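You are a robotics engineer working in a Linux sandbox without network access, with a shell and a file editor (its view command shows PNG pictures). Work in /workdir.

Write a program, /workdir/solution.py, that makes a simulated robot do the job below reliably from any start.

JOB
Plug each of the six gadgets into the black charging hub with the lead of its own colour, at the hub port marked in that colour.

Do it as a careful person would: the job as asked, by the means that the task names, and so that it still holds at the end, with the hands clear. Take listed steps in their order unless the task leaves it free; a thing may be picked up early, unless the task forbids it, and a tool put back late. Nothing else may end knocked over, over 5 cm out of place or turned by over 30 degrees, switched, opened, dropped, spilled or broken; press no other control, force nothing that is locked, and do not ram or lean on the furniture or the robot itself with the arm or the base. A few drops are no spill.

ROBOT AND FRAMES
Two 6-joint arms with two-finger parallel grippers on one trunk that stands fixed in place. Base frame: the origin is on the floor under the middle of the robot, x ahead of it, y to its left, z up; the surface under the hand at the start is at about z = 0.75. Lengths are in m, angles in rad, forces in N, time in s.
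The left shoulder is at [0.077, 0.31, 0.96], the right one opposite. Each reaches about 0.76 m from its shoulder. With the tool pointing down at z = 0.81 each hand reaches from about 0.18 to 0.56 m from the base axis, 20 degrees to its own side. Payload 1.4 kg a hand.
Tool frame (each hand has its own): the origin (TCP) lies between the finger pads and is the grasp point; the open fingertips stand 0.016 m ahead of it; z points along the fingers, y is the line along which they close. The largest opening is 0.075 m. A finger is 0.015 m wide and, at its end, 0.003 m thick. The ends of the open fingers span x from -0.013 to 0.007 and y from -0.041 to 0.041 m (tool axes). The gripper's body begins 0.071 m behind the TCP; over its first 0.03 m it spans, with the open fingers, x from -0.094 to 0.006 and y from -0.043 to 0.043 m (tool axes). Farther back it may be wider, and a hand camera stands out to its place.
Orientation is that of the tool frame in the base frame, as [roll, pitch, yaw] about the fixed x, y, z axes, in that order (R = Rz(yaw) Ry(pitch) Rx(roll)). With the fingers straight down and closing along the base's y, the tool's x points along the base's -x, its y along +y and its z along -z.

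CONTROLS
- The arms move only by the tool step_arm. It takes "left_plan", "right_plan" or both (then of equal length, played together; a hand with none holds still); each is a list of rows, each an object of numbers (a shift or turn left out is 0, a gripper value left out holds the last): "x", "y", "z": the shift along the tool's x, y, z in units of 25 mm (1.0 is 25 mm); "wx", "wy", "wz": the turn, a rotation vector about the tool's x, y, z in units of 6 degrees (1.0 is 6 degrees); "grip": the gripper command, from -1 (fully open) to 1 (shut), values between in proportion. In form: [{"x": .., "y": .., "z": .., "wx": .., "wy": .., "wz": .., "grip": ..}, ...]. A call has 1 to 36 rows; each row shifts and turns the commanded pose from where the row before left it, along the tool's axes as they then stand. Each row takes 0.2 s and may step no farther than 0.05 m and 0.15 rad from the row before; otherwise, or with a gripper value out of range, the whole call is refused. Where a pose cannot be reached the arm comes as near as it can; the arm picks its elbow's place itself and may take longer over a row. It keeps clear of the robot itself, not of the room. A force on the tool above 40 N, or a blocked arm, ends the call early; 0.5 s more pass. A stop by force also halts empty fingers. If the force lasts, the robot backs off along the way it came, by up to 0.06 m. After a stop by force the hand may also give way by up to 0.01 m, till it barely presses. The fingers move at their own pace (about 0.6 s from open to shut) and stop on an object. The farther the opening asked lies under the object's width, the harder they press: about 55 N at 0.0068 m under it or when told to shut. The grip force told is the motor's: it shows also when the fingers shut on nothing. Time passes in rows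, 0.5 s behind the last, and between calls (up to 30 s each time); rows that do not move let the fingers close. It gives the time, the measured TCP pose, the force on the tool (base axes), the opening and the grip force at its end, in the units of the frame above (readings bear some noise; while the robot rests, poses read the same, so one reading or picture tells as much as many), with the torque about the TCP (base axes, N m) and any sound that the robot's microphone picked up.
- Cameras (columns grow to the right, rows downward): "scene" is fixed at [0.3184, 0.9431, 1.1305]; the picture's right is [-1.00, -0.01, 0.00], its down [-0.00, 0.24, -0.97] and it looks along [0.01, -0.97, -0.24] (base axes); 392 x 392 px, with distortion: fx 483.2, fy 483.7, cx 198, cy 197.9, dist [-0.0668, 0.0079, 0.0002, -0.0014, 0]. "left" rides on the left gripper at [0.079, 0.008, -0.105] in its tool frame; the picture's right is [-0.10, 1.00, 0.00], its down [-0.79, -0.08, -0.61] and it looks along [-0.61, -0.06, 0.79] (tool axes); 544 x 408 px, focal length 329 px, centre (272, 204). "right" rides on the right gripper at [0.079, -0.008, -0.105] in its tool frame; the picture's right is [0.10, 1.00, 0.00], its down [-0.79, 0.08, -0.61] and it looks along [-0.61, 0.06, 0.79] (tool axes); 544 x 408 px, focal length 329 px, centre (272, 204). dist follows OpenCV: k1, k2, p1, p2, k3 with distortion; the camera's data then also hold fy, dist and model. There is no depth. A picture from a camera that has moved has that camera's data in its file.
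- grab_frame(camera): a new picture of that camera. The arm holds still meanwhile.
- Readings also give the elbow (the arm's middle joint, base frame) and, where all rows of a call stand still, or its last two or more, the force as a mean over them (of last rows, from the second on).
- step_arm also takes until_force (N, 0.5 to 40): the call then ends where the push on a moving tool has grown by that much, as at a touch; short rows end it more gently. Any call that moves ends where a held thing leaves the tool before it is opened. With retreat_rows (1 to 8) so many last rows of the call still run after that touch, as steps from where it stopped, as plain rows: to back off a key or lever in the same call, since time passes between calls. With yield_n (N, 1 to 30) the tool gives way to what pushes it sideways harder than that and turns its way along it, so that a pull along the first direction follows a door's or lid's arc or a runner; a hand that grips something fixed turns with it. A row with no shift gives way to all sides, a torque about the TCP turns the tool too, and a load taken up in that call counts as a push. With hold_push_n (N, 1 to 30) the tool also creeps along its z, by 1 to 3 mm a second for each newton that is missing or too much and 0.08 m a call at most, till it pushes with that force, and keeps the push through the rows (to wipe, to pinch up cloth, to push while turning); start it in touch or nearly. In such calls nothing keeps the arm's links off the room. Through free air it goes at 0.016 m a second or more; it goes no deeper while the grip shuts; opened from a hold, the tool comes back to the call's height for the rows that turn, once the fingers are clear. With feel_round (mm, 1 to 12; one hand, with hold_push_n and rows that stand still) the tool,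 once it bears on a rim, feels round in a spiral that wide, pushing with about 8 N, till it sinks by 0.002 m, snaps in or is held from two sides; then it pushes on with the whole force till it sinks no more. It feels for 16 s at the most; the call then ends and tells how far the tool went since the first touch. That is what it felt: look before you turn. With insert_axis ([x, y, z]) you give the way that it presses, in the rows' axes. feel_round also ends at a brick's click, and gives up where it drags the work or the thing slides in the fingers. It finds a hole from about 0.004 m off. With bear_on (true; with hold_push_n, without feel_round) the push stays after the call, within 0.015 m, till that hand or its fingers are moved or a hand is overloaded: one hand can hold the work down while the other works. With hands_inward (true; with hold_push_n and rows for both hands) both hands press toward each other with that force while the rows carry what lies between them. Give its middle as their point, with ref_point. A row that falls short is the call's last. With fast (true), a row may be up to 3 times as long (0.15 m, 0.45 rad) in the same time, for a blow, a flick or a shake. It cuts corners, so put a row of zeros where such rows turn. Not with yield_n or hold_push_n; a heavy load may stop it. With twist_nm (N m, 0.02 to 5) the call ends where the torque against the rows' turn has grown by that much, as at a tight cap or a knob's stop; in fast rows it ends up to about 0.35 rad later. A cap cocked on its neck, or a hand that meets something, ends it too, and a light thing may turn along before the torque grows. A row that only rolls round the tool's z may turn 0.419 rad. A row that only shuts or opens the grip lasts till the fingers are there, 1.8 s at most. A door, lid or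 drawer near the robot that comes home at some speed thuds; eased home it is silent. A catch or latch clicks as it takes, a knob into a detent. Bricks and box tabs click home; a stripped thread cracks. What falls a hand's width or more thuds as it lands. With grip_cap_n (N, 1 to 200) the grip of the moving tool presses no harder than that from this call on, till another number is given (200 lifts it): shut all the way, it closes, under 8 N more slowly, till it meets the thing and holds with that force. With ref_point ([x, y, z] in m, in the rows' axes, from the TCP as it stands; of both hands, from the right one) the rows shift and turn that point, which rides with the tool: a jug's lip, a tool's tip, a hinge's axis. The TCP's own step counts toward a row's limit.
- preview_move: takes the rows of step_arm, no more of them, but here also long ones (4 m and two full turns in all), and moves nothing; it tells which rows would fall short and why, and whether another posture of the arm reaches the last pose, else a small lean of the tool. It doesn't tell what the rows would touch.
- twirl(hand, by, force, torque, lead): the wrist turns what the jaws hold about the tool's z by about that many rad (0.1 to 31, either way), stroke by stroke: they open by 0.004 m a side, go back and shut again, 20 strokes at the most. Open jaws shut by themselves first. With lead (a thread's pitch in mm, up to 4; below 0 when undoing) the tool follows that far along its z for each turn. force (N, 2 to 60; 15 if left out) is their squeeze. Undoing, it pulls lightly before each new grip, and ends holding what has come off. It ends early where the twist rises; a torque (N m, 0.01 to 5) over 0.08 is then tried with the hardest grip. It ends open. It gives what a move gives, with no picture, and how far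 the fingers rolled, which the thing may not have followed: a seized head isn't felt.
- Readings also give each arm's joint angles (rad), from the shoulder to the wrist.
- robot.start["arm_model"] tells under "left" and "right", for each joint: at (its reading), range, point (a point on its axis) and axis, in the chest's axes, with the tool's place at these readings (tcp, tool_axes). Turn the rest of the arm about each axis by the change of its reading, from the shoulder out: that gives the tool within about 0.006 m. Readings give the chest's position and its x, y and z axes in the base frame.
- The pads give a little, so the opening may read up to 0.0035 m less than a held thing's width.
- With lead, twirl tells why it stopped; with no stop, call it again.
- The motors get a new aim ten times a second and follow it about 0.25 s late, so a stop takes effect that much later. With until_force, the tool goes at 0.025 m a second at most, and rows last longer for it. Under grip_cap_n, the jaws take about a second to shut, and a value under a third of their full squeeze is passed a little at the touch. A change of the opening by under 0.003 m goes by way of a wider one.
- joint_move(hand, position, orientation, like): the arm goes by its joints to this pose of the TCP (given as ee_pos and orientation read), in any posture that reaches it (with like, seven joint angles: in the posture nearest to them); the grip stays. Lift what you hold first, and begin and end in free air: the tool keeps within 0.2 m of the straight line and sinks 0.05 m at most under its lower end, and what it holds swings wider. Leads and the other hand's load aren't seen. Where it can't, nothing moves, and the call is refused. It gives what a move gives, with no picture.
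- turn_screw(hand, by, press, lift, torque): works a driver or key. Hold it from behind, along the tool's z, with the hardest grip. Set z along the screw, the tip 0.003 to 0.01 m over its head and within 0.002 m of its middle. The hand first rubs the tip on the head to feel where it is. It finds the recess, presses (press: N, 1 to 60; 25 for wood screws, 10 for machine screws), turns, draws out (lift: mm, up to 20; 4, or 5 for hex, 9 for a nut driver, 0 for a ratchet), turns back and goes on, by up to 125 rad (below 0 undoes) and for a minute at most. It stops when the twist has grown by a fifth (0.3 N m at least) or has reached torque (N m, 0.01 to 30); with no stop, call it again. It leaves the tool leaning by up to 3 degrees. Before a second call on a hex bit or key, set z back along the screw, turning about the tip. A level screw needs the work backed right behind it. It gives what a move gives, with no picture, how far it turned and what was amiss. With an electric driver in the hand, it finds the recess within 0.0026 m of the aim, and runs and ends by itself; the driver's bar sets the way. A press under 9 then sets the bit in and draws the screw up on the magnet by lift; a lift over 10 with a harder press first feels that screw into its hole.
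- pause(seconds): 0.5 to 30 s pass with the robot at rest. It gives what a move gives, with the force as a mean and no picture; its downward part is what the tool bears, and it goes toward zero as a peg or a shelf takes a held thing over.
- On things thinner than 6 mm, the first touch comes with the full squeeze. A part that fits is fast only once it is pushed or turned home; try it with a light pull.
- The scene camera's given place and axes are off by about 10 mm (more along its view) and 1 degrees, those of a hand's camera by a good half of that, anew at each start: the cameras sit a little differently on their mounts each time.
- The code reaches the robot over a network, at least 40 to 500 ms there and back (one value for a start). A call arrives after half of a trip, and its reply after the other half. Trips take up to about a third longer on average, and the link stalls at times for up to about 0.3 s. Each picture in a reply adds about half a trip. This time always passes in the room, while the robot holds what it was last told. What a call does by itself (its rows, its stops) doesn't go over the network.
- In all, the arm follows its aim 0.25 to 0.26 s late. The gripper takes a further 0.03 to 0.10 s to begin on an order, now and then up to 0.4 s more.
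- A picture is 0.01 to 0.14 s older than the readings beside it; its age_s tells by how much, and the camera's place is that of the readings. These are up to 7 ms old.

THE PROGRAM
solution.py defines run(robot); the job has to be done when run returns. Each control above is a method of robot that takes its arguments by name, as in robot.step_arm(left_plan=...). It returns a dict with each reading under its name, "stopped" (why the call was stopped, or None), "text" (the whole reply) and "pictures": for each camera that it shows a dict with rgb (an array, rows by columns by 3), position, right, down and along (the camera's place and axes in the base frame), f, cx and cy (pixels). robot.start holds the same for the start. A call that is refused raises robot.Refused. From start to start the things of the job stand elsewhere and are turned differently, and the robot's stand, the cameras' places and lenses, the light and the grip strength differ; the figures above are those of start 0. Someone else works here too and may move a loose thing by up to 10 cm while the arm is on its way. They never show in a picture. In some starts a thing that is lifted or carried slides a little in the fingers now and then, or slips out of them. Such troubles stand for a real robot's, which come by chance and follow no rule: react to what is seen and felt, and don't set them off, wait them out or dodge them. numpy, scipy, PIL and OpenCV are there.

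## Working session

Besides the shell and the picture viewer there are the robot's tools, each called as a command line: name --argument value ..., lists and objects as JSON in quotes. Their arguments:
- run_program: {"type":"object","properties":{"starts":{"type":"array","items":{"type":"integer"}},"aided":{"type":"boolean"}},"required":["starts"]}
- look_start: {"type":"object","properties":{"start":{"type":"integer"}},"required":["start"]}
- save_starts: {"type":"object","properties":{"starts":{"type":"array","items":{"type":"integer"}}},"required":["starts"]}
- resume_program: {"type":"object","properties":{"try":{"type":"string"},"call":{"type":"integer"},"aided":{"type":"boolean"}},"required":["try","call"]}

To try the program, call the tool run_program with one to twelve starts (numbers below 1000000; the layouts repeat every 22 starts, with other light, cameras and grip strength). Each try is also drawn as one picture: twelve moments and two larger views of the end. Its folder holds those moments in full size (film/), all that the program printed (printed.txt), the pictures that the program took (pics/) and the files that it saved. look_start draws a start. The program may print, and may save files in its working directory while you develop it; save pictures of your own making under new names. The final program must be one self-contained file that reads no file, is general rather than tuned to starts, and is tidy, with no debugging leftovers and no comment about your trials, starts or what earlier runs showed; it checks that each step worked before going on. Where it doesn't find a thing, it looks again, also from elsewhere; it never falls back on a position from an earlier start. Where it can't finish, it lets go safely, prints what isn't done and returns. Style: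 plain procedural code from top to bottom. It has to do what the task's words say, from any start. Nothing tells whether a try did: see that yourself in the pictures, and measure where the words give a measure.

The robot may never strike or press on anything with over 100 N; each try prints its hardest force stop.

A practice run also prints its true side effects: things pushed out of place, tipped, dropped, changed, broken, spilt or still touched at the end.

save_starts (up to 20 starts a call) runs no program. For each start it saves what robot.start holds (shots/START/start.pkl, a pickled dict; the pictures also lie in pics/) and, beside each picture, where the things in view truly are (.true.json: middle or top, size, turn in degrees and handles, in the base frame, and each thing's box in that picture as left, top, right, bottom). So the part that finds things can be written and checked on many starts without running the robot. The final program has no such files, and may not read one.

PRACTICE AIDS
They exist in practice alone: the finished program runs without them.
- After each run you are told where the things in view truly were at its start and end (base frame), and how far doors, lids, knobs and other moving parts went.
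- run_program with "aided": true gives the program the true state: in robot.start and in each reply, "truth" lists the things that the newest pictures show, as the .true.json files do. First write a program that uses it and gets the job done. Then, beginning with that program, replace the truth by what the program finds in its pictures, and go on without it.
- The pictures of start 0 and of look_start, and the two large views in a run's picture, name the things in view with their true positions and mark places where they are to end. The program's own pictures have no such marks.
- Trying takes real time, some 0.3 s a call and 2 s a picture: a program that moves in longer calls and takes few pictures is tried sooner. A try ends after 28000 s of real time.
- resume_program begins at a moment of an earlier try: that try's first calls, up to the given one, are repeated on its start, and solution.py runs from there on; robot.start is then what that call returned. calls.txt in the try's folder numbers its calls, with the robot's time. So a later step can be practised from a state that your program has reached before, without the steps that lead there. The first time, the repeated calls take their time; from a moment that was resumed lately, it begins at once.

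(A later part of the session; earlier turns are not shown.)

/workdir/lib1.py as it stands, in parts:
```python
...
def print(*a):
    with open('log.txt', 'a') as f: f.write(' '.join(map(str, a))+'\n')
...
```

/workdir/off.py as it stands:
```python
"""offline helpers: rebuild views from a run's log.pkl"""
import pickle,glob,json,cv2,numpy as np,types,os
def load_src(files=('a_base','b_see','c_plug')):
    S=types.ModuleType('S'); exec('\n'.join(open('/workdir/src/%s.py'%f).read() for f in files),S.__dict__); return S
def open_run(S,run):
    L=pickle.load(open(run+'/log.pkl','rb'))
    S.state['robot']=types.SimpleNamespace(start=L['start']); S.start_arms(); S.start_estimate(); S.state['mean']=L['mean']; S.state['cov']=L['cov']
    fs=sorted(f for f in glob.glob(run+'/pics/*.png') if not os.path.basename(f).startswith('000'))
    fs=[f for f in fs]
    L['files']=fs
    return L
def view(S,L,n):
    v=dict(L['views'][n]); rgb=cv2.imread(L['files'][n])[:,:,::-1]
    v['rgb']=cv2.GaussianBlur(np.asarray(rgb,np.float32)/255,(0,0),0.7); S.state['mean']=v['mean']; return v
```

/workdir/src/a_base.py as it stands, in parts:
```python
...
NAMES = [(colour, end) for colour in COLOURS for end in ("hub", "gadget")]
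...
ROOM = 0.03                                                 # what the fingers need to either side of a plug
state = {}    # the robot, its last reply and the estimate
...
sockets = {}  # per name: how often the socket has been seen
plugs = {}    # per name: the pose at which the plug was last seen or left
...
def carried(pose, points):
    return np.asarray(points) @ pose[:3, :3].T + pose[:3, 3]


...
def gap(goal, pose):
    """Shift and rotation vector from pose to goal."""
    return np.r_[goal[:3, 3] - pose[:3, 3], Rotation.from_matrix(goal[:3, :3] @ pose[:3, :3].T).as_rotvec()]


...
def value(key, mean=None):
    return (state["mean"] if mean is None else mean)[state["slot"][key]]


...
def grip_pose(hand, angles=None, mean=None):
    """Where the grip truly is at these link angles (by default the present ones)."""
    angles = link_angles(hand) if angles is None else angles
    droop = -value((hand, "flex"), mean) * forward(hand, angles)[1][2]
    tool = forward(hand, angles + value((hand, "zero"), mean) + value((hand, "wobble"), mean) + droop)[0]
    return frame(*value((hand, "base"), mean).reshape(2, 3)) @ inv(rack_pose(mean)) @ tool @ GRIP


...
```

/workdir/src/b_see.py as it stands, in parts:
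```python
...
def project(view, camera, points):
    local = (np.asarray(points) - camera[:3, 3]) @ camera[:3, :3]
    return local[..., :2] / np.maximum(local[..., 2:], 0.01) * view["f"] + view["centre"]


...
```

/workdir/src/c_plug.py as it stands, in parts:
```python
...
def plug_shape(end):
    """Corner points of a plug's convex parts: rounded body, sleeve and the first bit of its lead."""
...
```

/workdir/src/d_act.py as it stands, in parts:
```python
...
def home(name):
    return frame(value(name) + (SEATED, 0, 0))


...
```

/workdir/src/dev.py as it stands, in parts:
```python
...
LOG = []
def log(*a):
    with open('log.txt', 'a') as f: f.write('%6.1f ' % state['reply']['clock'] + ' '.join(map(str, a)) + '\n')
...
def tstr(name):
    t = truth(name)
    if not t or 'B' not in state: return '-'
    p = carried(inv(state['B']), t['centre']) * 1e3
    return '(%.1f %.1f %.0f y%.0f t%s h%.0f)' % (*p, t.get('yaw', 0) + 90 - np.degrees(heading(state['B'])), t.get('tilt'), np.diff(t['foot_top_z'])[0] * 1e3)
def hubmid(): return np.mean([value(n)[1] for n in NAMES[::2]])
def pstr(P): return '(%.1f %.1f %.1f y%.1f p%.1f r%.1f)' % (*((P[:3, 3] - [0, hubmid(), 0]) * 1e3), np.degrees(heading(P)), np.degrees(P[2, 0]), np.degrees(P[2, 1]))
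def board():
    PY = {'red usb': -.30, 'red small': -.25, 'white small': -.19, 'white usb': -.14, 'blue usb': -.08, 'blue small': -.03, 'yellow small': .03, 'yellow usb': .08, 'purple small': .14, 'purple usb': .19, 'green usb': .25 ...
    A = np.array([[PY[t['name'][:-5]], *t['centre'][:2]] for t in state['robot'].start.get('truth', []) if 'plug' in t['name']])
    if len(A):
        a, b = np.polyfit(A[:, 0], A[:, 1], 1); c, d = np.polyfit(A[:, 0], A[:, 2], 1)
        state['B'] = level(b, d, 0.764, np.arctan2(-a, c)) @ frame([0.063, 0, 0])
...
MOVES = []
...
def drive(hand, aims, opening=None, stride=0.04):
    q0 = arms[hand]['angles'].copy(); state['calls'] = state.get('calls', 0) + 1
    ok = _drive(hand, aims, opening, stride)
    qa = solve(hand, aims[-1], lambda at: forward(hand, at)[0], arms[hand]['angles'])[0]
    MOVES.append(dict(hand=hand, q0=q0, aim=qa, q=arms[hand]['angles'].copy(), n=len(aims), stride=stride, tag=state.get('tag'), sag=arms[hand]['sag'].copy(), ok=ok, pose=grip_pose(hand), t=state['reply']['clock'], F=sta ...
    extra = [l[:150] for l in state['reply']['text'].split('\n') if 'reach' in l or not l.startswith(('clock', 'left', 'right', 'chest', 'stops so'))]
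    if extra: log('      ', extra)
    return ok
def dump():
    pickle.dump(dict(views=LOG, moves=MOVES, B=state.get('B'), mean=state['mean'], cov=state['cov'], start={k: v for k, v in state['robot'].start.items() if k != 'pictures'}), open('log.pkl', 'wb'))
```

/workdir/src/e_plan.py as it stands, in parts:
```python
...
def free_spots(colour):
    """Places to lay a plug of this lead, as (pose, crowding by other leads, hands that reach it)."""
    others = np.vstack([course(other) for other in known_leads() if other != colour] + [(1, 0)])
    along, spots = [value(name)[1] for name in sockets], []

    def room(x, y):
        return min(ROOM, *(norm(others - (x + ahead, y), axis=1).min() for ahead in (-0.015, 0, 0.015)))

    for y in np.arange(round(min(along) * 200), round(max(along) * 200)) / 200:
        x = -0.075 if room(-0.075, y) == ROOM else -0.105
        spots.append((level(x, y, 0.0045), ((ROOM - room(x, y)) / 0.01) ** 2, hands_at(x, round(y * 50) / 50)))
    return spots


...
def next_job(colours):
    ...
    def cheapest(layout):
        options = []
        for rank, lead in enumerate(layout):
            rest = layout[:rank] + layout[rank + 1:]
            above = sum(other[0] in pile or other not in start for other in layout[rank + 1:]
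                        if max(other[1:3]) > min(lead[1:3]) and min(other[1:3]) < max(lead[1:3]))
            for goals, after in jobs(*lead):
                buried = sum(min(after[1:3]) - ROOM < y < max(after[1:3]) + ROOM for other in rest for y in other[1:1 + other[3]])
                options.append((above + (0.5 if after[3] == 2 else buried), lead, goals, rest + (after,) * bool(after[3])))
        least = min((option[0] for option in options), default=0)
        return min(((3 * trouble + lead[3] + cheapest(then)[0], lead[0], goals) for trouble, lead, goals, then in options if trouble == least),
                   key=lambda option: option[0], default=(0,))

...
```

```bash
cd /workdir && python3 - <<'E'
p='src/e_plan.py'; s=open(p).read()
s=s.replace("((ROOM - room(x, y)) / 0.01) ** 2","((ROOM - room(x, y)) / 0.009) ** 4")
s=s.replace("""                options.append((above + (0.5 if after[3] == 2 else buried), lead, goals, rest + (after,) * bool(after[3])))
        least = min((option[0] for option in options), default=0)
        return min(((3 * trouble + lead[3] + cheapest(then)[0], lead[0], goals) for trouble, lead, goals, then in options if trouble == least),
""","""                effort = lead[3] + 0.1 * len(rest) * abs(after[2] - lead[2])  # short ways first: they clear the board
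                options.append((above + (0.5 if after[3] == 2 else buried), effort, lead[0], goals, rest + (after,) * bool(after[3])))
        least = min((option[0] for option in options), default=0)
        return min(((3 * trouble + effort + cheapest(then)[0], *job) for trouble, effort, *job, then in options if trouble == least),
""")
open(p,'w').write(s)
E
python3 tp.py
```

```text
0.514 -0.015 21 4.1s 0.1s l:Ps0b l:Pu55b | l:Gu115b l:Gs! | l:Bs210 l:Bu175b l:Bs! l:Bu265 | r:Rs-30b r:Ru-65 l:Rs! l:Ru190 | r:Wu! r:Ws! | r:Ps! r:Pu! | r:Ys! l:Yu! | l:Gu! | l:Ru! | l:Bu! |
0.478 -0.064 21 4.2s 0.1s r:Ps0b l:Pu55b | l:Gu115b l:Gs! | l:Bs210 l:Bu175b l:Bs! l:Bu265 | r:Rs-35b r:Ru-70 l:Rs! l:Ru190 | r:Wu! r:Ws! | r:Ps! r:Pu! | r:Ys! r:Yu! | r:Gu! | l:Ru! | l:Bu! |
0.54 0.096 22 4.1s 0.1s l:Ps0b l:Pu55b | l:Gu115b l:Gs! | l:Bs210 l:Bu175b l:Bs! l:Bu265 | r:Rs-35b r:Ru-70 l:Rs! l:Ru190 | l:Wu! r:Ws! | r:Ps! l:Pu! | l:Ys-30b l:Yu! r:Ys! | l:Gu! | l:Ru! | l:Bu! |
0.545 -0.061 22 4.4s 0.1s r:Ps0b l:Pu55b | l:Gu115b l:Gs! | l:Bs210 r:Bu-25b l:Bu175b l:Bs! l:Bu265 | r:Rs-25b r:Ru-60 l:Rs! l:Ru190 | r:Wu! r:Ws! | r:Ps! r:Pu! | r:Ys! r:Yu! | r:Gu! | l:Ru! | l:Bu! |
0.474 0.136 21 4.1s 0.1s l:Ps0b l:Pu55b | l:Gu115b l:Gs! | l:Bs210 l:Bu175b l:Bs! l:Bu265 | l:Rs-35b r:Ru-70 l:Rs! l:Ru190 | l:Wu! r:Ws! | r:Ps! l:Pu! | l:Ys! l:Yu! | l:Gu! | l:Ru! | l:Bu! |
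0.533 -0.065 22 3.9s 0.1s r:Ps0b l:Pu55b | l:Gu115b l:Gs! | l:Bs205 r:Bu170b l:Bs! l:Bu265 | r:Rs-35b r:Ru-70 l:Rs! r:Ru170b l:Ru190 | r:Wu! r:Ws! | r:Ps! r:Pu! | r:Ys! r:Yu! | r:Gu! | l:Ru! | l:Bu! |
```

```bash
cd /workdir && cat > src/dev2.py <<'E'
def draw(view, camera, fits, tag):
    im = (np.clip(view['rgb'][:, :, ::-1] * 1.3, 0, 1) * 255).astype(np.uint8)
    big = cv2.resize(im, None, fx=2, fy=2)
    for end, pose in fits:
        for part in plug_shape(end):
            pts = (project(view, camera, carried(pose, part)) * 2 + 0.5) * 16
            cv2.polylines(big, [cv2.convexHull(pts.round().astype(np.int32))], True, (255, 255, 0), 1, cv2.LINE_AA, 4)
    cv2.imwrite('d%03d_%s.jpg' % (view['n'], tag), big[::-1, ::-1])
N = {c[0].upper() + ('u' if e == 'hub' else 's'): (c, e) for c, e in NAMES}
I = {v: k for k, v in N.items()}
_recognise = recognise
def recognise(colour, sightings):
    r = _recognise(colour, sightings)
    if state.get('tag'): log(' see', len(LOG) - 1, ['%.2f/%.2f' % (s['hub'][0], s['gadget'][0]) for s in sightings], *['%s %s true %s' % (I[n], pstr(plugs[n]), tstr(n)) for n in sorted(r)])
    return r
_held = held_pose
def held_pose(view, name, guess):
    p = _held(view, name, guess); LOG[view['n']].update(guess=guess, held=p, name=name); state['held'] = p
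    log(' held', view['n'], 'w', state['reply'][view['hand'] + '_grip_width'], 'guess', guess[[0, 2], 3] * 1e3, *(['NONE'] if p is None else ['fit', p[[0, 2], 3] * 1e3, 'pitch %.1f' % np.degrees(p[2, 0]), pstr(grip_pose(view['hand']) @ p)]), 'true', tstr(name), 'own', name in view['empty'], len(view['empty']))
    return p
_lac = look_and_correct
def look_and_correct(hand):
    a = grip_pose(hand); v = _lac(hand); d = gap(grip_pose(hand), a)[:3] * 1e3
    LOG[v['n']].update(mean=state['mean'].copy(), before=LOG[v['n']]['mean'], empty=v['empty'])
    if norm(d) > 1.5: log('  innov', v['n'], len(v['empty']), d)
    if seated & set(v['empty']): log('  EMPTY', v['n'], seated & set(v['empty']))
    return v
_move = move
def move(hand, *goals, **k):
    r = _move(hand, *goals, **k); name = state.get('ins')
    if name and state.get('held') is not None and (k.get('push') or k.get('stride') == 0.005):
        log('   push %s' % k['push'][0] if k.get('push') else '   near', gap(grip_pose(hand) @ state['held'], home(name))[:3] * 1e3, tstr(name), state['reply'][hand + '_contact_force'] if k.get('push') else '')
    if not r and not k.get('push'): log('  MOVE FAILED', pstr(goals[-1]))
    return r
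_insert = insert
def insert(hand, name, held):
    state['ins'] = name; state['held'] = None; r = _insert(hand, name, held); state['ins'] = None
    if not r: log('  INSERT FAILED')
    return r
_pick = pick
def pick(hand, name):
    r = _pick(hand, name)
    log('  PICK FAILED' if r is None else '  picked', state['reply'][hand + '_grip_width'], 'z %.1f' % (MOVES[-2]['pose'][2, 3] * 1e3), tstr(name)); return r
_carry = carry
def carry(hand, name, spot):
    state['tag'] = I[name] + ('!' if spot is None else '%.0f' % ((spot[1, 3] - hubmid()) * 1e3))
    log('==', state['tag'], hand, 'call', state['calls']); state['seq'] = state.get('seq', []) + [state['tag']]
    _carry(hand, name, spot); log('  done', tstr(name))
_search = search
def search(colours, *a):
    log('SEARCH', colours); r = _search(colours, *a); state['tag'] = state.get('tag') or 'first'
    log('found', *['%s %s' % (I[n], pstr(plugs[n])) for n in sorted(r)]); return r
_survey = survey
def survey():
    _survey(); log('survey', {I[n]: k for n, k in sockets.items()}, np.array([value(n)[1] - hubmid() for n in NAMES]) * 1e3, value('rack') * 1e3)
_run = run
def run(robot):
    state['robot'] = robot; board()
    try: _run(robot)
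    finally:
        print(len(state.get('seq', [])), 'moves'); dump()
E
cat > mk.sh <<'E'
cd /workdir; cat src/a_base.py src/b_see.py src/c_plug.py src/d_act.py src/e_plan.py > final.py; cat final.py src/dev.py src/dev2.py > solution.py; python3 -c "import solution"
E
python3 - <<'E'
p='/workdir/src/dev.py'; s=open(p).read()
s=s.replace("l[:150] for","l.replace('; the commanded pose is now the measured one', ';=')[:200] for")
open(p,'w').write(s)
E
sh mk.sh
```

```text
(no output)
```

run_program --starts '[0,2,3,5,15,16,18,21]' --aided true

```text
start 0: the program ran to its end; ended at 1309 s after 746 calls; force stops 0; side effects: none; picture: runs/017_start0/film.png
truly, at the start (base frame, m): blue lead middle [0.338, -0.072, 0.766]; blue usb plug middle [0.452, -0.096, 0.768], turned -89.0 degrees; blue small plug middle [0.452, -0.046, 0.768], turned -89.0 degrees; red lead middle [0.34, -0.293, 0.766]; red usb plug middle [0.454, -0.316, 0.768], turned -89.0 degrees; red small plug middle [0.453, -0.266, 0.768], turned -89.0 degrees; green lead middle [0.335, 0.257, 0.766]; green usb plug middle [0.449, 0.234, 0.768], turned -89.0 degrees; green small plug middle [0.449, 0.284, 0.768], turned -89.0 degrees; yellow lead middle [0.337, 0.037, 0.766]; yellow usb plug middle [0.451, 0.064, 0.768], turned -89.0 degrees; yellow small plug middle [0.45, 0.014, 0.768], turned -89.0 degrees; purple lead middle [0.335, 0.147, 0.766]; purple usb plug middle [0.45, 0.174, 0.768], turned -89.0 degrees; purple small plug middle [0.45, 0.124, 0.768], turned -89.0 degrees; white lead middle [0.339, -0.183, 0.766]
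truly, at the end (base frame, m): blue lead middle [0.407, 0.157, 0.785]; blue usb plug middle [0.503, 0.033, 0.801], turned -90.0 degrees; blue small plug middle [0.498, 0.285, 0.801], turned -90.0 degrees; red lead middle [0.393, 0.139, 0.78]; red usb plug middle [0.502, 0.066, 0.801], turned -90.0 degrees; red small plug middle [0.498, 0.211, 0.8], turned -91.0 degrees; green lead middle [0.396, 0.05, 0.781]; green usb plug middle [0.503, -0.033, 0.801], turned -90.0 degrees; green small plug middle [0.501, 0.134, 0.801], turned -90.0 degrees; yellow lead middle [0.396, -0.084, 0.782]; yellow usb plug middle [0.503, 0.0, 0.801], turned -89.0 degrees; yellow small plug middle [0.502, -0.166, 0.801], turned -90.0 degrees; purple lead middle [0.395, -0.17, 0.782]; purple usb plug middle [0.504, -0.099, 0.801], turned -89.0 degrees; purple small plug middle [0.503, -0.24, 0.801], turned -90.0 degrees; white lead middle [0.409, -0.188, 0.782]
26 moves

start 2: the program ran to its end; ended at 3048 s after 1705 calls; force stops 0; side effects: none; picture: runs/017_start2/film.png
truly, at the start (base frame, m): blue lead middle [0.303, -0.125, 0.766]; blue usb plug middle [0.418, -0.146, 0.768], turned -88.0 degrees; blue small plug middle [0.417, -0.096, 0.768], turned -88.0 degrees; red lead middle [0.311, -0.345, 0.766]; red usb plug middle [0.426, -0.366, 0.768], turned -88.0 degrees; red small plug middle [0.423, -0.316, 0.768], turned -88.0 degrees; green lead middle [0.292, 0.205, 0.766]; green usb plug middle [0.407, 0.184, 0.768], turned -88.0 degrees; green small plug middle [0.406, 0.233, 0.768], turned -88.0 degrees; yellow lead middle [0.299, -0.015, 0.766]; yellow usb plug middle [0.413, 0.014, 0.768], turned -88.0 degrees; yellow small plug middle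 [0.413, -0.036, 0.768], turned -88.0 degrees; purple lead middle [0.296, 0.095, 0.766]; purple usb plug middle [0.409, 0.124, 0.768], turned -88.0 degrees; purple small plug middle [0.411, 0.074, 0.768], turned -88.0 degrees; white lead middle [0.307, -0.235, 0.766]
truly, at the end (base frame, m): blue lead middle [0.315, 0.25, 0.774]; blue usb plug middle [0.371, 0.183, 0.769], turned -97.0 degrees; blue small plug middle [0.455, 0.236, 0.801], turned -89.0 degrees; red lead middle [0.327, 0.167, 0.773]; red usb plug middle [0.4, 0.12, 0.77], turned -88.0 degrees; red small plug middle [0.458, 0.159, 0.801], turned -88.0 degrees; green lead middle [0.327, 0.098, 0.772]; green usb plug middle [0.391, 0.029, 0.768], turned -99.0 degrees; green small plug middle [0.461, 0.087, 0.801], turned -89.0 degrees; yellow lead middle [0.3, -0.014, 0.766]; yellow usb plug middle [0.413, 0.012, 0.768], turned -89.0 degrees; yellow small plug middle [0.414, -0.036, 0.768], turned -89.0 degrees; purple lead middle [0.362, -0.221, 0.783]; purple usb plug middle [0.468, -0.147, 0.801], turned -88.0 degrees; purple small plug middle [0.473, -0.29, 0.801], turned -88.0 degrees; white lead middle [0.377, -0.242, 0.785]
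Not done: the blue lead isn't plugged into the hub.
Not done: the green lead isn't plugged into the hub.
Not done: the red lead isn't plugged into the hub.
Not done: the yellow lead isn't plugged into the gadget.
Not done: the yellow lead isn't plugged into the hub.
232 moves

start 3: the program ran to its end; ended at 1073 s after 653 calls; force stops 0; side effects: none; picture: runs/017_start3/film.png
truly, at the start (base frame, m): blue lead middle [0.363, 0.041, 0.766]; blue usb plug middle [0.477, 0.016, 0.768], turned -90.0 degrees; blue small plug middle [0.477, 0.066, 0.768], turned -90.0 degrees; red lead middle [0.364, -0.179, 0.766]; red usb plug middle [0.479, -0.204, 0.768], turned -90.0 degrees; red small plug middle [0.477, -0.154, 0.768], turned -90.0 degrees; green lead middle [0.361, 0.371, 0.766]; green usb plug middle [0.475, 0.346, 0.768], turned -90.0 degrees; green small plug middle [0.475, 0.396, 0.768], turned -90.0 degrees; yellow lead middle [0.362, 0.151, 0.766]; yellow usb plug middle [0.476, 0.176, 0.768], turned -90.0 degrees; yellow small plug middle [0.476, 0.126, 0.768], turned -90.0 degrees; purple lead middle [0.362, 0.261, 0.766]; purple usb plug middle [0.476, 0.286, 0.768], turned -90.0 degrees; purple small plug middle [0.476, 0.236, 0.768], turned -90.0 degrees; white lead middle [0.364, -0.069, 0.766]
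truly, at the end (base frame, m): blue lead middle [0.432, 0.271, 0.785]; blue usb plug middle [0.526, 0.147, 0.8], turned -90.0 degrees; blue small plug middle [0.524, 0.398, 0.801], turned -90.0 degrees; red lead middle [0.419, 0.259, 0.781]; red usb plug middle [0.526, 0.18, 0.8], turned -89.0 degrees; red small plug middle [0.524, 0.321, 0.805], turned -88.0 degrees; green lead middle [0.42, 0.164, 0.781]; green usb plug middle [0.527, 0.081, 0.801], turned -90.0 degrees; green small plug middle [0.526, 0.247, 0.801], turned -90.0 degrees; yellow lead middle [0.421, 0.029, 0.782]; yellow usb plug middle [0.527, 0.113, 0.801], turned -89.0 degrees; yellow small plug middle [0.528, -0.052, 0.801], turned -90.0 degrees; purple lead middle [0.42, -0.058, 0.782]; purple usb plug middle [0.529, 0.014, 0.801], turned -89.0 degrees; purple small plug middle [0.53, -0.129, 0.801], turned -90.0 degrees; white lead middle [0.434, -0.075, 0.782]
27 moves

start 5: the program ran to its end; ended at 2730 s after 1291 calls; force stops 0; side effects: none; picture: runs/017_start5/film.png
truly, at the start (base frame, m): blue lead middle [0.293, -0.071, 0.766]; blue usb plug middle [0.407, -0.096, 0.768], turned -90.0 degrees; blue small plug middle [0.408, -0.046, 0.768], turned -90.0 degrees; red lead middle [0.293, -0.291, 0.766]; red usb plug middle [0.408, -0.315, 0.768], turned -90.0 degrees; red small plug middle [0.407, -0.266, 0.768], turned -90.0 degrees; green lead middle [0.293, 0.259, 0.766]; green usb plug middle [0.407, 0.234, 0.768], turned -90.0 degrees; green small plug middle [0.407, 0.284, 0.768], turned -90.0 degrees; yellow lead middle [0.293, 0.039, 0.766]; yellow usb plug middle [0.407, 0.064, 0.768], turned -90.0 degrees; yellow small plug middle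 [0.406, 0.014, 0.768], turned -90.0 degrees; purple lead middle [0.293, 0.149, 0.766]; purple usb plug middle [0.407, 0.174, 0.768], turned -90.0 degrees; purple small plug middle [0.407, 0.124, 0.768], turned -90.0 degrees; white lead middle [0.293, -0.181, 0.766]
truly, at the end (base frame, m): blue lead middle [0.398, -0.237, 0.774]; blue usb plug middle [0.432, -0.122, 0.768], turned -6.0 degrees; blue small plug middle [0.451, -0.205, 0.77], turned -178.0 degrees; red lead middle [0.346, 0.057, 0.781]; red usb plug middle [0.31, -0.146, 0.769], turned 174.0 degrees; red small plug middle [0.455, 0.208, 0.806], turned -87.0 degrees; green lead middle [0.352, 0.055, 0.78]; green usb plug middle [0.459, -0.031, 0.801], turned -90.0 degrees; green small plug middle [0.457, 0.136, 0.801], turned -91.0 degrees; yellow lead middle [0.337, -0.11, 0.774]; yellow usb plug middle [0.403, -0.137, 0.771], turned -113.0 degrees; yellow small plug middle [0.457, -0.164, 0.801], turned -91.0 degrees; purple lead middle [0.334, -0.205, 0.773]; purple usb plug middle [0.401, -0.197, 0.77], turned -129.0 degrees; purple small plug middle [0.446, -0.262, 0.805], turned -42.0 degrees; white lead middle [0.333, -0.335, 0.774]
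Not done: the blue lead isn't plugged into the gadget.
Not done: the blue lead isn't plugged into the hub.
Not done: the purple lead isn't plugged into the hub.
Not done: the red lead isn't plugged into the hub.
Not done: the white lead isn't plugged into the hub.
Not done: the yellow lead isn't plugged into the hub.
227 moves

start 15: the program ran to its end; ended at 6030 s after 4447 calls; force stops 0; side effects: none; picture: runs/017_start15/film.png
truly, at the start (base frame, m): blue lead middle [0.366, -0.108, 0.766]; blue usb plug middle [0.479, -0.138, 0.768], turned -93.0 degrees; blue small plug middle [0.481, -0.088, 0.768], turned -93.0 degrees; red lead middle [0.355, -0.328, 0.766]; red usb plug middle [0.469, -0.358, 0.768], turned -93.0 degrees; red small plug middle [0.47, -0.308, 0.768], turned -93.0 degrees; green lead middle [0.381, 0.222, 0.766]; green usb plug middle [0.493, 0.192, 0.768], turned -93.0 degrees; green small plug middle [0.496, 0.242, 0.768], turned -93.0 degrees; yellow lead middle [0.37, 0.002, 0.766]; yellow usb plug middle [0.486, 0.022, 0.768], turned -93.0 degrees; yellow small plug middle [0.482, -0.028, 0.768], turned -93.0 degrees; purple lead middle [0.375, 0.112, 0.766]; purple usb plug middle [0.491, 0.132, 0.768], turned -93.0 degrees; purple small plug middle [0.489, 0.082, 0.768], turned -93.0 degrees; white lead middle [0.36, -0.218, 0.766]
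truly, at the end (base frame, m): blue lead middle [0.371, 0.213, 0.766]; blue usb plug middle [0.492, 0.193, 0.768], turned -86.0 degrees; blue small plug middle [0.478, 0.239, 0.769], turned -99.0 degrees; red lead middle [0.366, 0.15, 0.766]; red usb plug middle [0.482, 0.132, 0.768], turned -85.0 degrees; red small plug middle [0.478, 0.172, 0.768], turned -93.0 degrees; green lead middle [0.362, 0.084, 0.766]; green usb plug middle [0.474, 0.046, 0.768], turned -98.0 degrees; green small plug middle [0.476, 0.091, 0.768], turned -97.0 degrees; yellow lead middle [0.369, -0.004, 0.766]; yellow usb plug middle [0.484, 0.028, 0.768], turned -100.0 degrees; yellow small plug middle [0.472, -0.083, 0.768], turned -116.0 degrees; purple lead middle [0.345, -0.159, 0.768]; purple usb plug middle [0.464, -0.157, 0.77], turned -94.0 degrees; purple small plug middle [0.44, -0.235, 0.769], turned -120.0 degrees; white lead middle [0.43, -0.222, 0.78]
Not done: the blue lead isn't plugged into the gadget.
Not done: the blue lead isn't plugged into the hub.
Not done: the green lead isn't plugged into the gadget.
Not done: the green lead isn't plugged into the hub.
Not done: the purple lead isn't plugged into the gadget.
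Not done: the purple lead isn't plugged into the hub.
Not done: the red lead isn't plugged into the gadget.
Not done: the red lead isn't plugged into the hub.
Not done: the yellow lead isn't plugged into the gadget.
Not done: the yellow lead isn't plugged into the hub.
267 moves

start 16: the program ran to its end; ended at 470 s after 285 calls; force stops 0; side effects: none; picture: runs/017_start16/film.png
truly, at the start (base frame, m): blue lead middle [0.294, 0.09, 0.766]; blue usb plug middle [0.407, 0.059, 0.768], turned -93.0 degrees; blue small plug middle [0.41, 0.109, 0.768], turned -93.0 degrees; red lead middle [0.283, -0.13, 0.766]; red usb plug middle [0.396, -0.161, 0.768], turned -93.0 degrees; red small plug middle [0.397, -0.111, 0.768], turned -93.0 degrees; green lead middle [0.312, 0.42, 0.766]; green usb plug middle [0.424, 0.389, 0.768], turned -93.0 degrees; green small plug middle [0.427, 0.439, 0.768], turned -93.0 degrees; yellow lead middle [0.3, 0.2, 0.766]; yellow usb plug middle [0.416, 0.219, 0.768], turned -93.0 degrees; yellow small plug middle [0.412, 0.169, 0.768], turned -93.0 degrees; purple lead middle [0.306, 0.31, 0.766]; purple usb plug middle [0.421, 0.329, 0.768], turned -93.0 degrees; purple small plug middle [0.419, 0.279, 0.768], turned -93.0 degrees; white lead middle [0.289, -0.02, 0.766]
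truly, at the end (base frame, m): blue lead middle [0.314, 0.325, 0.771]; blue usb plug middle [0.403, 0.372, 0.77], turned -65.0 degrees; blue small plug middle [0.417, 0.396, 0.769], turned -58.0 degrees; red lead middle [0.334, 0.283, 0.776]; red usb plug middle [0.352, 0.119, 0.769], turned -158.0 degrees; red small plug middle [0.47, 0.36, 0.801], turned -89.0 degrees; green lead middle [0.336, 0.307, 0.772]; green usb plug middle [0.398, 0.237, 0.768], turned -101.0 degrees; green small plug middle [0.468, 0.286, 0.801], turned -93.0 degrees; yellow lead middle [0.3, 0.2, 0.766]; yellow usb plug middle [0.416, 0.219, 0.768], turned -93.0 degrees; yellow small plug middle [0.412, 0.169, 0.768], turned -93.0 degrees; purple lead middle [0.258, 0.202, 0.768]; purple usb plug middle [0.369, 0.197, 0.768], turned -104.0 degrees; purple small plug middle [0.368, 0.151, 0.768], turned -114.0 degrees; white lead middle [0.313, -0.171, 0.774]
Not done: the blue lead isn't plugged into the gadget.
Not done: the blue lead isn't plugged into the hub.
Not done: the green lead isn't plugged into the hub.
Not done: the purple lead isn't plugged into the gadget.
Not done: the purple lead isn't plugged into the hub.
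Not done: the red lead isn't plugged into the hub.
Not done: the white lead isn't plugged into the hub.
Not done: the yellow lead isn't plugged into the gadget.
Not done: the yellow lead isn't plugged into the hub.
20 moves

start 18: the program ran to its end; ended at 826 s after 465 calls; force stops 0; side effects: none; picture: runs/017_start18/film.png
truly, at the start (base frame, m): blue lead middle [0.291, -0.058, 0.766]; blue usb plug middle [0.406, -0.082, 0.768], turned -90.0 degrees; blue small plug middle [0.406, -0.032, 0.768], turned -90.0 degrees; red lead middle [0.293, -0.278, 0.766]; red usb plug middle [0.407, -0.302, 0.768], turned -90.0 degrees; red small plug middle [0.406, -0.252, 0.768], turned -90.0 degrees; green lead middle [0.289, 0.272, 0.766]; green usb plug middle [0.403, 0.248, 0.768], turned -90.0 degrees; green small plug middle [0.403, 0.298, 0.768], turned -90.0 degrees; yellow lead middle [0.29, 0.052, 0.766]; yellow usb plug middle [0.405, 0.078, 0.768], turned -90.0 degrees; yellow small plug middle [0.404, 0.028, 0.768], turned -90.0 degrees; purple lead middle [0.289, 0.162, 0.766]; purple usb plug middle [0.404, 0.188, 0.768], turned -90.0 degrees; purple small plug middle [0.404, 0.138, 0.768], turned -90.0 degrees; white lead middle [0.292, -0.168, 0.766]
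truly, at the end (base frame, m): blue lead middle [0.36, 0.173, 0.785]; blue usb plug middle [0.456, 0.049, 0.801], turned -90.0 degrees; blue small plug middle [0.452, 0.299, 0.801], turned -90.0 degrees; red lead middle [0.346, 0.155, 0.78]; red usb plug middle [0.456, 0.082, 0.801], turned -90.0 degrees; red small plug middle [0.451, 0.226, 0.801], turned -94.0 degrees; green lead middle [0.348, 0.065, 0.782]; green usb plug middle [0.456, -0.017, 0.801], turned -90.0 degrees; green small plug middle [0.454, 0.148, 0.801], turned -89.0 degrees; yellow lead middle [0.35, -0.071, 0.779]; yellow usb plug middle [0.455, 0.015, 0.801], turned -86.0 degrees; yellow small plug middle [0.455, -0.152, 0.801], turned -92.0 degrees; purple lead middle [0.345, -0.156, 0.785]; purple usb plug middle [0.457, -0.083, 0.801], turned -89.0 degrees; purple small plug middle [0.452, -0.227, 0.805], turned -90.0 degrees; white lead middle [0.292, -0.172, 0.766]
Not done: the white lead isn't plugged into the gadget.
Not done: the white lead isn't plugged into the hub.
22 moves

start 21: the program ran to its end; ended at 379 s after 221 calls; force stops 0; side effects: none; picture: runs/017_start21/film.png
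truly, at the start (base frame, m): blue lead middle [0.358, -0.126, 0.766]; blue usb plug middle [0.473, -0.147, 0.768], turned -88.0 degrees; blue small plug middle [0.471, -0.097, 0.768], turned -88.0 degrees; red lead middle [0.364, -0.346, 0.766]; red usb plug middle [0.48, -0.367, 0.768], turned -88.0 degrees; red small plug middle [0.477, -0.317, 0.768], turned -88.0 degrees; green lead middle [0.348, 0.204, 0.766]; green usb plug middle [0.463, 0.183, 0.768], turned -88.0 degrees; green small plug middle [0.461, 0.233, 0.768], turned -88.0 degrees; yellow lead middle [0.354, -0.016, 0.766]; yellow usb plug middle [0.468, 0.013, 0.768], turned -88.0 degrees; yellow small plug middle [0.468, -0.037, 0.768], turned -88.0 degrees; purple lead middle [0.351, 0.094, 0.766]; purple usb plug middle [0.464, 0.123, 0.768], turned -88.0 degrees; purple small plug middle [0.466, 0.073, 0.768], turned -88.0 degrees; white lead middle [0.361, -0.236, 0.766]
truly, at the end (base frame, m): blue lead middle [0.358, -0.126, 0.766]; blue usb plug middle [0.473, -0.147, 0.768], turned -88.0 degrees; blue small plug middle [0.472, -0.097, 0.768], turned -88.0 degrees; red lead middle [0.321, -0.14, 0.768]; red usb plug middle [0.433, -0.127, 0.769], turned -77.0 degrees; red small plug middle [0.424, -0.079, 0.769], turned -61.0 degrees; green lead middle [0.387, 0.084, 0.774]; green usb plug middle [0.473, 0.036, 0.768], turned -91.0 degrees; green small plug middle [0.517, 0.086, 0.801], turned -88.0 degrees; yellow lead middle [0.394, -0.242, 0.774]; yellow usb plug middle [0.447, -0.167, 0.768], turned -73.0 degrees; yellow small plug middle [0.524, -0.216, 0.801], turned -88.0 degrees; purple lead middle [0.395, -0.309, 0.777]; purple usb plug middle [0.469, -0.257, 0.777],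 turned -87.0 degrees; purple small plug middle [0.526, -0.29, 0.801], turned -88.0 degrees; white lead middle [0.366, -0.239, 0.766]
Not done: the blue lead isn't plugged into the gadget.
Not done: the blue lead isn't plugged into the hub.
Not done: the green lead isn't plugged into the hub.
Not done: the purple lead isn't plugged into the hub.
Not done: the red lead isn't plugged into the gadget.
Not done: the red lead isn't plugged into the hub.
Not done: the white lead isn't plugged into the gadget.
Not done: the white lead isn't plugged into the hub.
Not done: the yellow lead isn't plugged into the hub.
10 moves
```

```bash
cd /workdir && cat > sm.py <<'E'
"""one line a run: each move with flags"""
import sys,re
lim=int(sys.argv[1])
for run in sys.argv[2:]:
    out=[]; 
    for l in open(run+'/log.txt'):
        t=l[:6].strip(); b=l[7:].strip()
        if b.startswith('=='): out.append(b.split()[2][0]+':'+b.split()[1]+' ')
        elif b.startswith('survey'):
            d=eval(b[7:b.index('}')+1]); out.append('[%d socks min %s] '%(len(d),min(d.items(),key=lambda k:k[1])))
        elif b.startswith('found') and len(out)==1: out.append('[%d plugs] '%b.count('('))
        elif out:
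            for k,f in (('push 1.5','.'),('push 6','6'),('push 1','P'),('PICK FAILED','<pick>'),('INSERT FAILED','<INS>'),('MOVE FAILED','<mv>'),('SEARCH','<search>'),('EMPTY','<EMPTY>')):
                if b.startswith(k): out[-1]+=f; break
            if b.startswith('held') and 'NONE' in b: out[-1]+='<none>'
            if b.startswith("['") and not re.fullmatch(r"\[('heard: snap'(, )?)?('stopped in row \d+ \(\w+ hand\): the arm was blocked;=')?\]",b): out[-1]+='{'+b[2:60]+'}'
    print(run[5:],t,len(out)-2,' '.join(o.strip() for o in out[:lim+2]),'\n')
E
python3 sm.py 32 runs/017_*
```

```text
017_start0 1288.0 26 [12 socks min ('Ws', 6)] <search> [12 plugs] l:Ps0 l:Pu55 l:Gu115 l:Gs! .6PP r:Rs-55 r:Ru-105 l:Rs175 l:Rs! <pick><search> l:Rs! <pick><search> l:Rs! .6PPPP.6PPPP.6PPPP.6PPPP.6PPPP.6PPPP.6PPPP.6PPPP.6PPPP<INS> l:Ru190 l:Rs! .6PPPP.6PPPP.6PPPP.6PPPP r:Bu-65 l:Bs285 l:Bu250 l:Bs! .6PPP r:Wu! .6PP r:Ws! .6PPP r:Ps-120 r:Pu! .6PPP r:Ps! .6PP r:Ys! .6PP l:Yu! .6PP r:Gu! .6PPP l:Ru! .6PP l:Bu! .6PPP 

017_start15 6027.1 267 [12 socks min ('Ws', 4)] <search> [12 plugs] r:Ps2 l:Pu57 l:Gu117 l:Gs! <none><INS> l:Gu112 l:Gs! <none><INS> l:Gu117 l:Gu117 l:Gs! <none><INS> l:Gs! <none><INS> l:Gu117 l:Gs! <none><INS> l:Gs! <none><INS> l:Gs! <none><INS> r:Rs-53 r:Ru-108 r:Rs127 l:Rs182 <pick> l:Rs182 l:Rs! <none><INS> l:Rs! <none><INS> l:Rs! <none><INS> l:Ru192 <pick><search> l:Ru192 l:Rs! <none><INS> l:Bs! <none><INS><mv><search> l:Bu262 l:Bs! <none><INS> l:Bs! <none><INS> l:Bs! <none><INS> l:Bs! <none><INS> l:Bs! <none><INS> 

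017_start16 465.1 20 [12 socks min ('Bs', 3)] <search> [12 plugs] l:Ps3 l:Pu53 l:Gu118 l:Gs! .6PP l:Rs-57 r:Ru-107 l:Rs! .6PPP l:Ru193 <pick> l:Ru193 <pick> l:Ru193 <pick> l:Ru193 <pick> l:Ru193 <pick> l:Ru193 <pick> l:Ru193 <pick> l:Ru193 <pick> l:Ru193 <pick> r:Ws! .6PPP r:Wu-268 l:Bs262 l:Bu227 <search> 

017_start18 820.6 22 [12 socks min ('Ru', 6)] <search> [12 plugs] r:Ys! .6PPP r:Yu-114 l:Ps-9 l:Pu66 l:Gu116 l:Gs! .6PP r:Rs-59 r:Ru-169 r:Ru-169 l:Rs186 l:Ru-59 <pick> l:Ru-59 l:Rs! .6PPP l:Ru191 l:Bs! .6PPP l:Bu261 r:Yu! .6PP r:Ps! .6PPPP r:Pu! .6PPP l:Gu! .6PPP l:Ru! .6PPP l:Bu! .6PP 

017_start2 3045.9 232 [12 socks min ('Ws', 4)] <search> [12 plugs] r:Ps1 l:Pu56 l:Gu116 l:Gs! .6PP r:Rs-54 r:Ru-104 r:Rs176 l:Rs! .6PPPP.6PPPP.6PPPP.6PPPP<none><INS> l:Ru191 <pick> l:Ru191 <pick> l:Rs! <pick><search> l:Ru191 <pick> l:Ru191 <pick> l:Ru191 <pick> l:Ru191 <pick> l:Ru191 <pick> l:Ru191 <pick> l:Rs! <pick> l:Rs! <pick><search> l:Ru191 <pick> l:Ru191 <pick> l:Ru191 <pick> l:Ru191 <pick> l:Ru191 <pick> l:Ru191 <pick> l:Ru191 <pick> l:Ru191 <pick> l:Ru191 <pick> l:Ru191 <pick> l:Ru191 <pick> l:Ru191 <pick> l:Ru191 <pick> 

017_start21 371.3 10 [12 socks min ('Ws', 4)] <search> [12 plugs] r:Ys! .6PP r:Yu-116 r:Rs-1 r:Ru-56 r:Ps29 l:Pu64 r:Ps! .6PP r:Pu-191 l:Gu114 l:Gs! .6PP 

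017_start3 1053.2 27 [12 socks min ('Bs', 3)] <search> [12 plugs] l:Ps1 l:Pu56 l:Gu116 l:Gs! .6PP r:Rs-54 r:Rs-54 <pick><search> r:Rs-54 <pick> r:Rs-54 <pick><search> r:Ru-104 l:Rs! .6PPPP.6PPPP.6PPPP.6PPPP l:Ru191 l:Bu-64 l:Bs286 l:Bs286 <pick><search> l:Bu246 l:Bs! .6PPP l:Bu266 l:Wu! .6PP r:Ws! .6PPP l:Ps-119 l:Pu! .6PP<mv><search> r:Ps! .6PP l:Ys! .6PPPP.6PPPP.6PP l:Yu! .6PP l:Gu! .6PP l:Ru! .6PPP l:Bu! .6PP 

017_start5 2725.5 227 [12 socks min ('Ws', 5)] <search> [12 plugs] l:Ps1 l:Pu56 l:Gu116 l:Gs! .6PP r:Rs-54 r:Ru-99 l:Rs! .6PPPP.6PPPP.6PPPP.6PPPP.6PPPP.6PPPP.6PPPP.6PPPP.6PPP l:Ru191 <pick> l:Ru191 <pick> l:Ru191 <pick> l:Ru191 <pick> l:Ru191 <pick> l:Ru191 <pick> l:Ru191 <pick> l:Ru191 <pick> l:Ru191 <pick> r:Ws! .6PP r:Wu-264 r:Ps! .6PPPP r:Pu-189 r:Ys! .6PPP r:Yu-114 l:Ru! <pick> l:Ru! <pick> l:Ru! <pick> l:Ru! <pick> l:Ru! <pick> l:Ru! <pick> l:Ru! <pick> l:Ru! <pick> l:Ru! <pick> l:Ru! <pick> 
```

View /workdir/runs/017_start3/film.png

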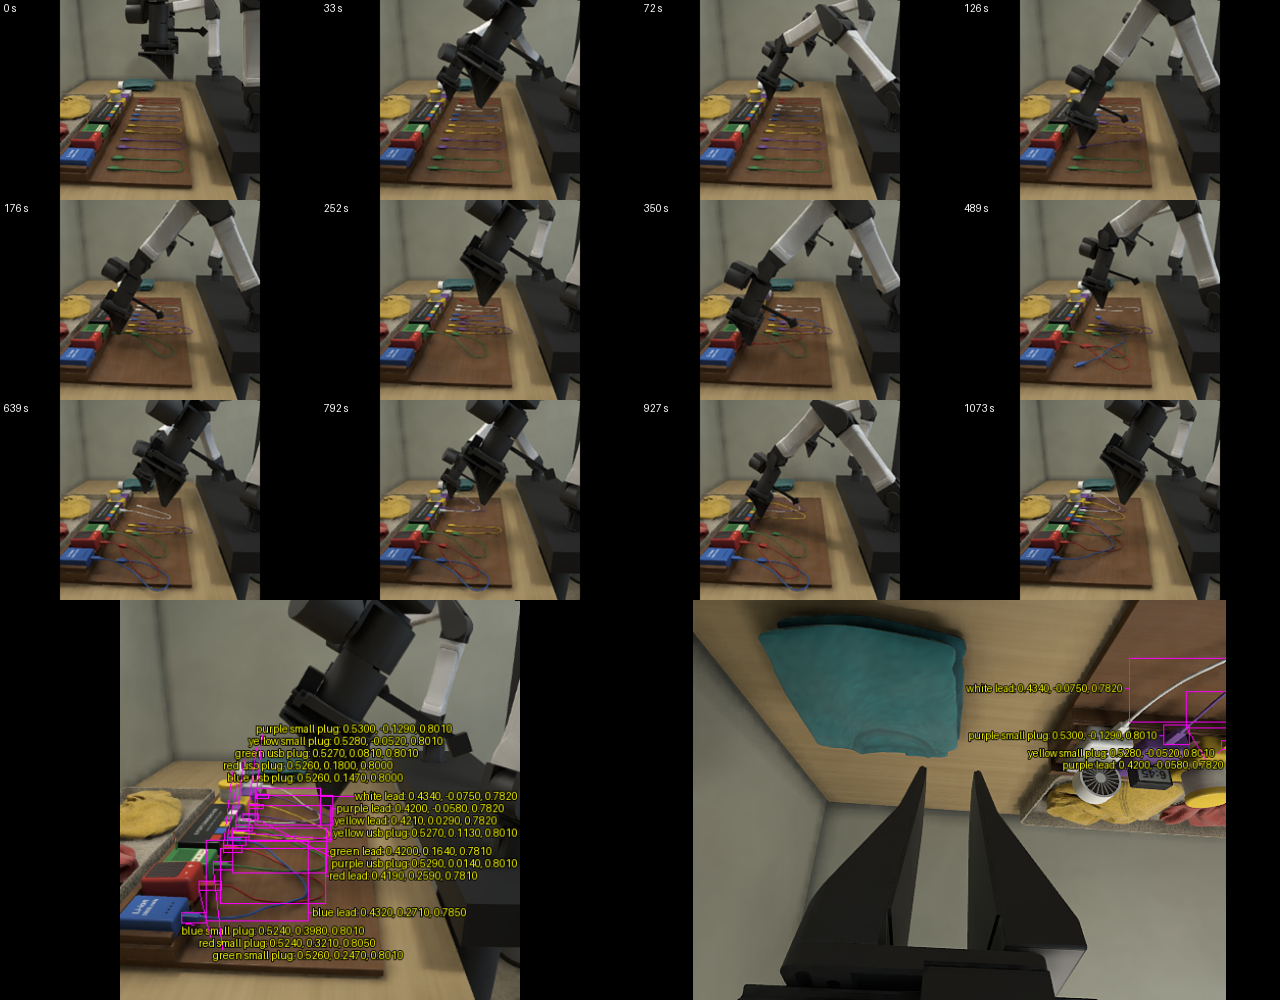

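```bash
cd /workdir && f(){ awk -v a="$2" -v n=$3 'index($0,a)&&!s{s=1} s&&n-->0' runs/$1/log.txt | sed 's/stopped in row/row/; s/the arm was //' | cut -c1-${4:-170}; }; f 017_start3 '== Rs!' 34; echo; f 017_start18 '== Ps!' 20; echo;  f 017_start0 '== Gs!' 14
```

```text
 282.8 == Rs! left call 172
 286.1   innov 53 3 [-0.7 -1.3 -0.1]
 286.1  see 53 ['0.94/0.79', '0.78/0.91'] Rs (-105.7 -57.5 4.5 y26.6 p0.0 r0.0) true (-109.9 -59.8 5 y27 t88 h10) Ru (-100.0 -102.9 4.5 y9.8 p0.0 r0.0) true (-103.1 -102.
 292.2   picked 0.0113 z 2.7 (-106.9 -60.8 29 y27 t90 h9)
 297.2  held 55 w 0.0113 guess [8.8 2.5] fit [8.8 2.6] pitch 0.0 (-61.7 221.6 33.8 y-0.1 p-0.3 r-0.5) true (-67.4 222.0 34 y-0 t90 h9) own False 2
 300.5    near [-10.6   0.2   0.7] (-28.4 224.8 39 y-0 t90 h9) 
 302.6    push 1.5 [-1.6 -0.5  2.3] (-19.4 223.8 40 y-0 t90 h9) [-2.8, 1.0, -0.2]
 304.6    push 6 [ 0.1 -0.5  3.2] (-19.4 223.8 40 y-0 t90 h9) [-5.2, 0.5, -0.9]
 307.1    push 11 [ 1.6 -0.9  3.8] (-19.4 223.8 41 y-0 t90 h9) [-10.5, 0.0, -0.8]
 311.9        ['row 9 (left hand): blocked;=']
 311.9    push 13 [-17.1  -1.8  -3.9] (-34.4 222.9 35 y-0 t87 h11) [0.0, -0.4, 0.5]
 316.1        ['row 10 (left hand): blocked;=']
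 316.1    push 15 [-16.5  -2.1  -4.7] (-33.4 222.8 34 y-0 t87 h11) [0.1, 0.0, 1.1]
 320.4        ['row 10 (left hand): blocked;=']
 320.4    push 17 [-15.   -1.9  -5.2] (-32.4 222.8 33 y-0 t87 h11) [0.8, 0.8, 0.7]
 325.4    near [-4.   0.5  4.3] (-21.4 225.8 43 y-0 t92 h10) 
 328.1    near [-10.1   0.2   1.1] (-27.4 224.8 39 y-0 t91 h9) 
 330.8    near [-9.3  0.4  2.2] (-27.4 224.8 40 y-0 t90 h9) 
 332.8    push 1.5 [-1.3  0.2  3.4] (-19.4 225.8 41 y-0 t90 h9) [-2.2, 0.4, -1.0]
 334.8    push 6 [0.3 0.2 4.4] (-19.4 225.8 42 y-0 t90 h9) [-4.9, 0.1, 0.2]
 337.3    push 11 [1.6 0.3 5. ] (-19.4 224.8 42 y-0 t90 h9) [-8.8, -0.6, -1.5]
 341.9        ['row 9 (left hand): blocked;=']
 341.9    push 13 [-15.9  -0.3  -1.4] (-33.4 223.8 37 y1 t87 h12) [-0.1, -0.3, 0.0]
 346.1        ['row 10 (left hand): blocked;=']
 346.1    push 15 [-15.1  -0.4  -1.3] (-32.4 223.8 37 y-0 t87 h11) [0.0, 0.0, -0.2]
 350.4        ['row 10 (left hand): blocked;=']
 350.4    push 17 [-13.   -0.9  -0.9] (-30.4 223.8 37 y-0 t87 h11) [-0.3, 0.5, 0.7]
 355.2    near [-12.5  -1.    2.2] (-30.4 223.8 40 y-0 t90 h9) 
 357.9    near [-10.9   0.5   2.7] (-28.4 225.8 41 y-0 t90 h9) 
 360.6    near [-10.   -0.1   1.9] (-27.4 224.8 40 y-0 t90 h9) 
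 362.7    push 1.5 [-1.3  0.4  4.5] (-19.4 225.8 42 y-0 t90 h9) [-1.4, -0.8, -0.5]
 364.7    push 6 [0.7 0.4 6.2] (-19.4 225.8 43 y-0 t90 h9) [-2.2, 0.1, -1.5]
 367.2    push 11 [ 1.4 -0.   6. ] (-19.4 224.8 43 y-0 t90 h9) [-9.0, -0.1, -1.3]
 371.8        ['row 9 (left hand): blocked;=']

 586.5 == Ps! right call 325
 589.4  see 73 ['0.79/0.94', '0.88/0.81'] Ps (-97.7 19.2 4.5 y-11.6 p0.0 r0.0) true (-103.9 20.3 4 y-12 t90 h9) Pu (-100.5 70.0 4.5 y-4.7 p0.0 r0.0) true (-107.6 68.3 4 y
 596.0   picked 0.0113 z 4.5 (-102.9 20.3 24 y-12 t90 h9)
 599.0   innov 74 4 [-0.8 -1.5  0.1]
 601.1  held 75 w 0.0113 guess [8.5 2.5] fit [7.  1.2] pitch -1.5 (-64.2 -222.4 36.0 y-0.2 p-1.5 r0.4) true (-69.5 -223.0 36 y-0 t90 h9) own False 3
 605.1    near [-11.4   1.1   0.9] (-28.5 -225.2 40 y-0 t91 h10) 
 608.0    near [-11.5   0.9   0.6] (-28.5 -224.2 39 y-0 t91 h10) 
 610.9    near [-10.9   1.2   0.7] (-28.5 -224.2 39 y-0 t91 h10) 
 613.0    push 1.5 [-2.2 -0.6  0.3] (-19.5 -225.3 39 y-0 t91 h9) [-0.5, 1.7, -0.7]
 615.1    push 6 [ 0.9 -0.2 -0.7] (-18.5 -225.3 37 y-0 t91 h10) [-3.4, -0.3, -1.2]
 617.5    push 11 [ 3.8 -0.3  2.3] (-16.5 -225.3 40 y-0 t92 h10) [-9.0, -0.3, -2.3]
 622.5        ['row 9 (right hand): blocked;=']
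 622.5    push 13 [-1.4 -1.8 -0.6] (-18.5 -225.3 38 y-0 t91 h10) [0.0, 0.0, -1.2]
 627.0        ['row 10 (right hand): blocked;=']
 627.0    push 15 [-1.2 -1.7  1.2] (-18.5 -226.3 40 y-0 t91 h10) [0.0, 0.1, 0.2]
 631.4        ['heard: snap', 'row 10 (right hand): blocked;=']
 631.4    push 17 [-2.7 -1.1  1.4] (-19.5 -226.3 41 y-0 t92 h11) [0.1, 1.1, -0.9]
 635.4   done (-17.5 -225.3 40 y-0 t93 h11)
 638.4  see 76 ['0.91/0.83', '0.91/0.83'] Pu (-98.9 54.8 4.5 y50.2 p0.0 r0.0) true (-102.7 55.3 4 y51 t90 h9)
 638.4 == Pu! right call 355

 167.9 == Gs! left call 98
 170.8  see 35 ['0.78/0.90'] Gs (-60.2 297.7 4.5 y20.2 p0.0 r0.0) true (-63.9 296.0 4 y20 t90 h9)
 177.0   picked 0.0112 z 3.6 (-60.9 296.0 27 y20 t90 h9)
 181.8  held 37 w 0.0112 guess [9.4 2.5] fit [8.8 2.9] pitch -0.7 (-66.1 149.2 34.4 y-0.3 p-1.1 r0.3) true (-68.1 149.0 33 y-0 t90 h9) own False 5
 185.2    near [-11.3   0.2   1.2] (-26.0 149.7 38 y-0 t91 h10) 
 188.1    near [-11.3  -0.3   0.8] (-26.0 149.7 38 y-0 t91 h10) 
 190.2    push 1.5 [-4.5 -0.9  0.3] (-20.1 148.7 37 y-0 t90 h10) [-1.4, -0.4, 0.1]
 192.1    push 6 [-1.6 -0.7  0.4] (-17.1 148.6 37 y-0 t90 h10) [-5.7, 0.7, -1.1]
 194.4    push 11 [ 1.1 -0.5  1.1] (-16.1 148.6 37 y-0 t90 h10) [-9.9, 0.7, -1.2]
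 199.1        ['heard: snap']
 199.1    push 13 [ 5.8 -0.1  1.8] (-12.1 148.6 38 y1 t91 h10) [-10.3, 1.5, -2.6]
 203.6   done (-12.1 148.6 37 y1 t92 h11)
 209.8  see 38 ['0.90/0.80', '0.84/0.96'] Rs (-60.2 -250.3 4.5 y0.0 p0.0 r0.0) true (-63.3 -250.0 4 y1 t90 h9) Ru (-60.0 -300.8 4.5 y0.0 p0.0 r0.0) true (-62.7 -300.0 4 y
 209.8 == Rs-55 right call 123
```

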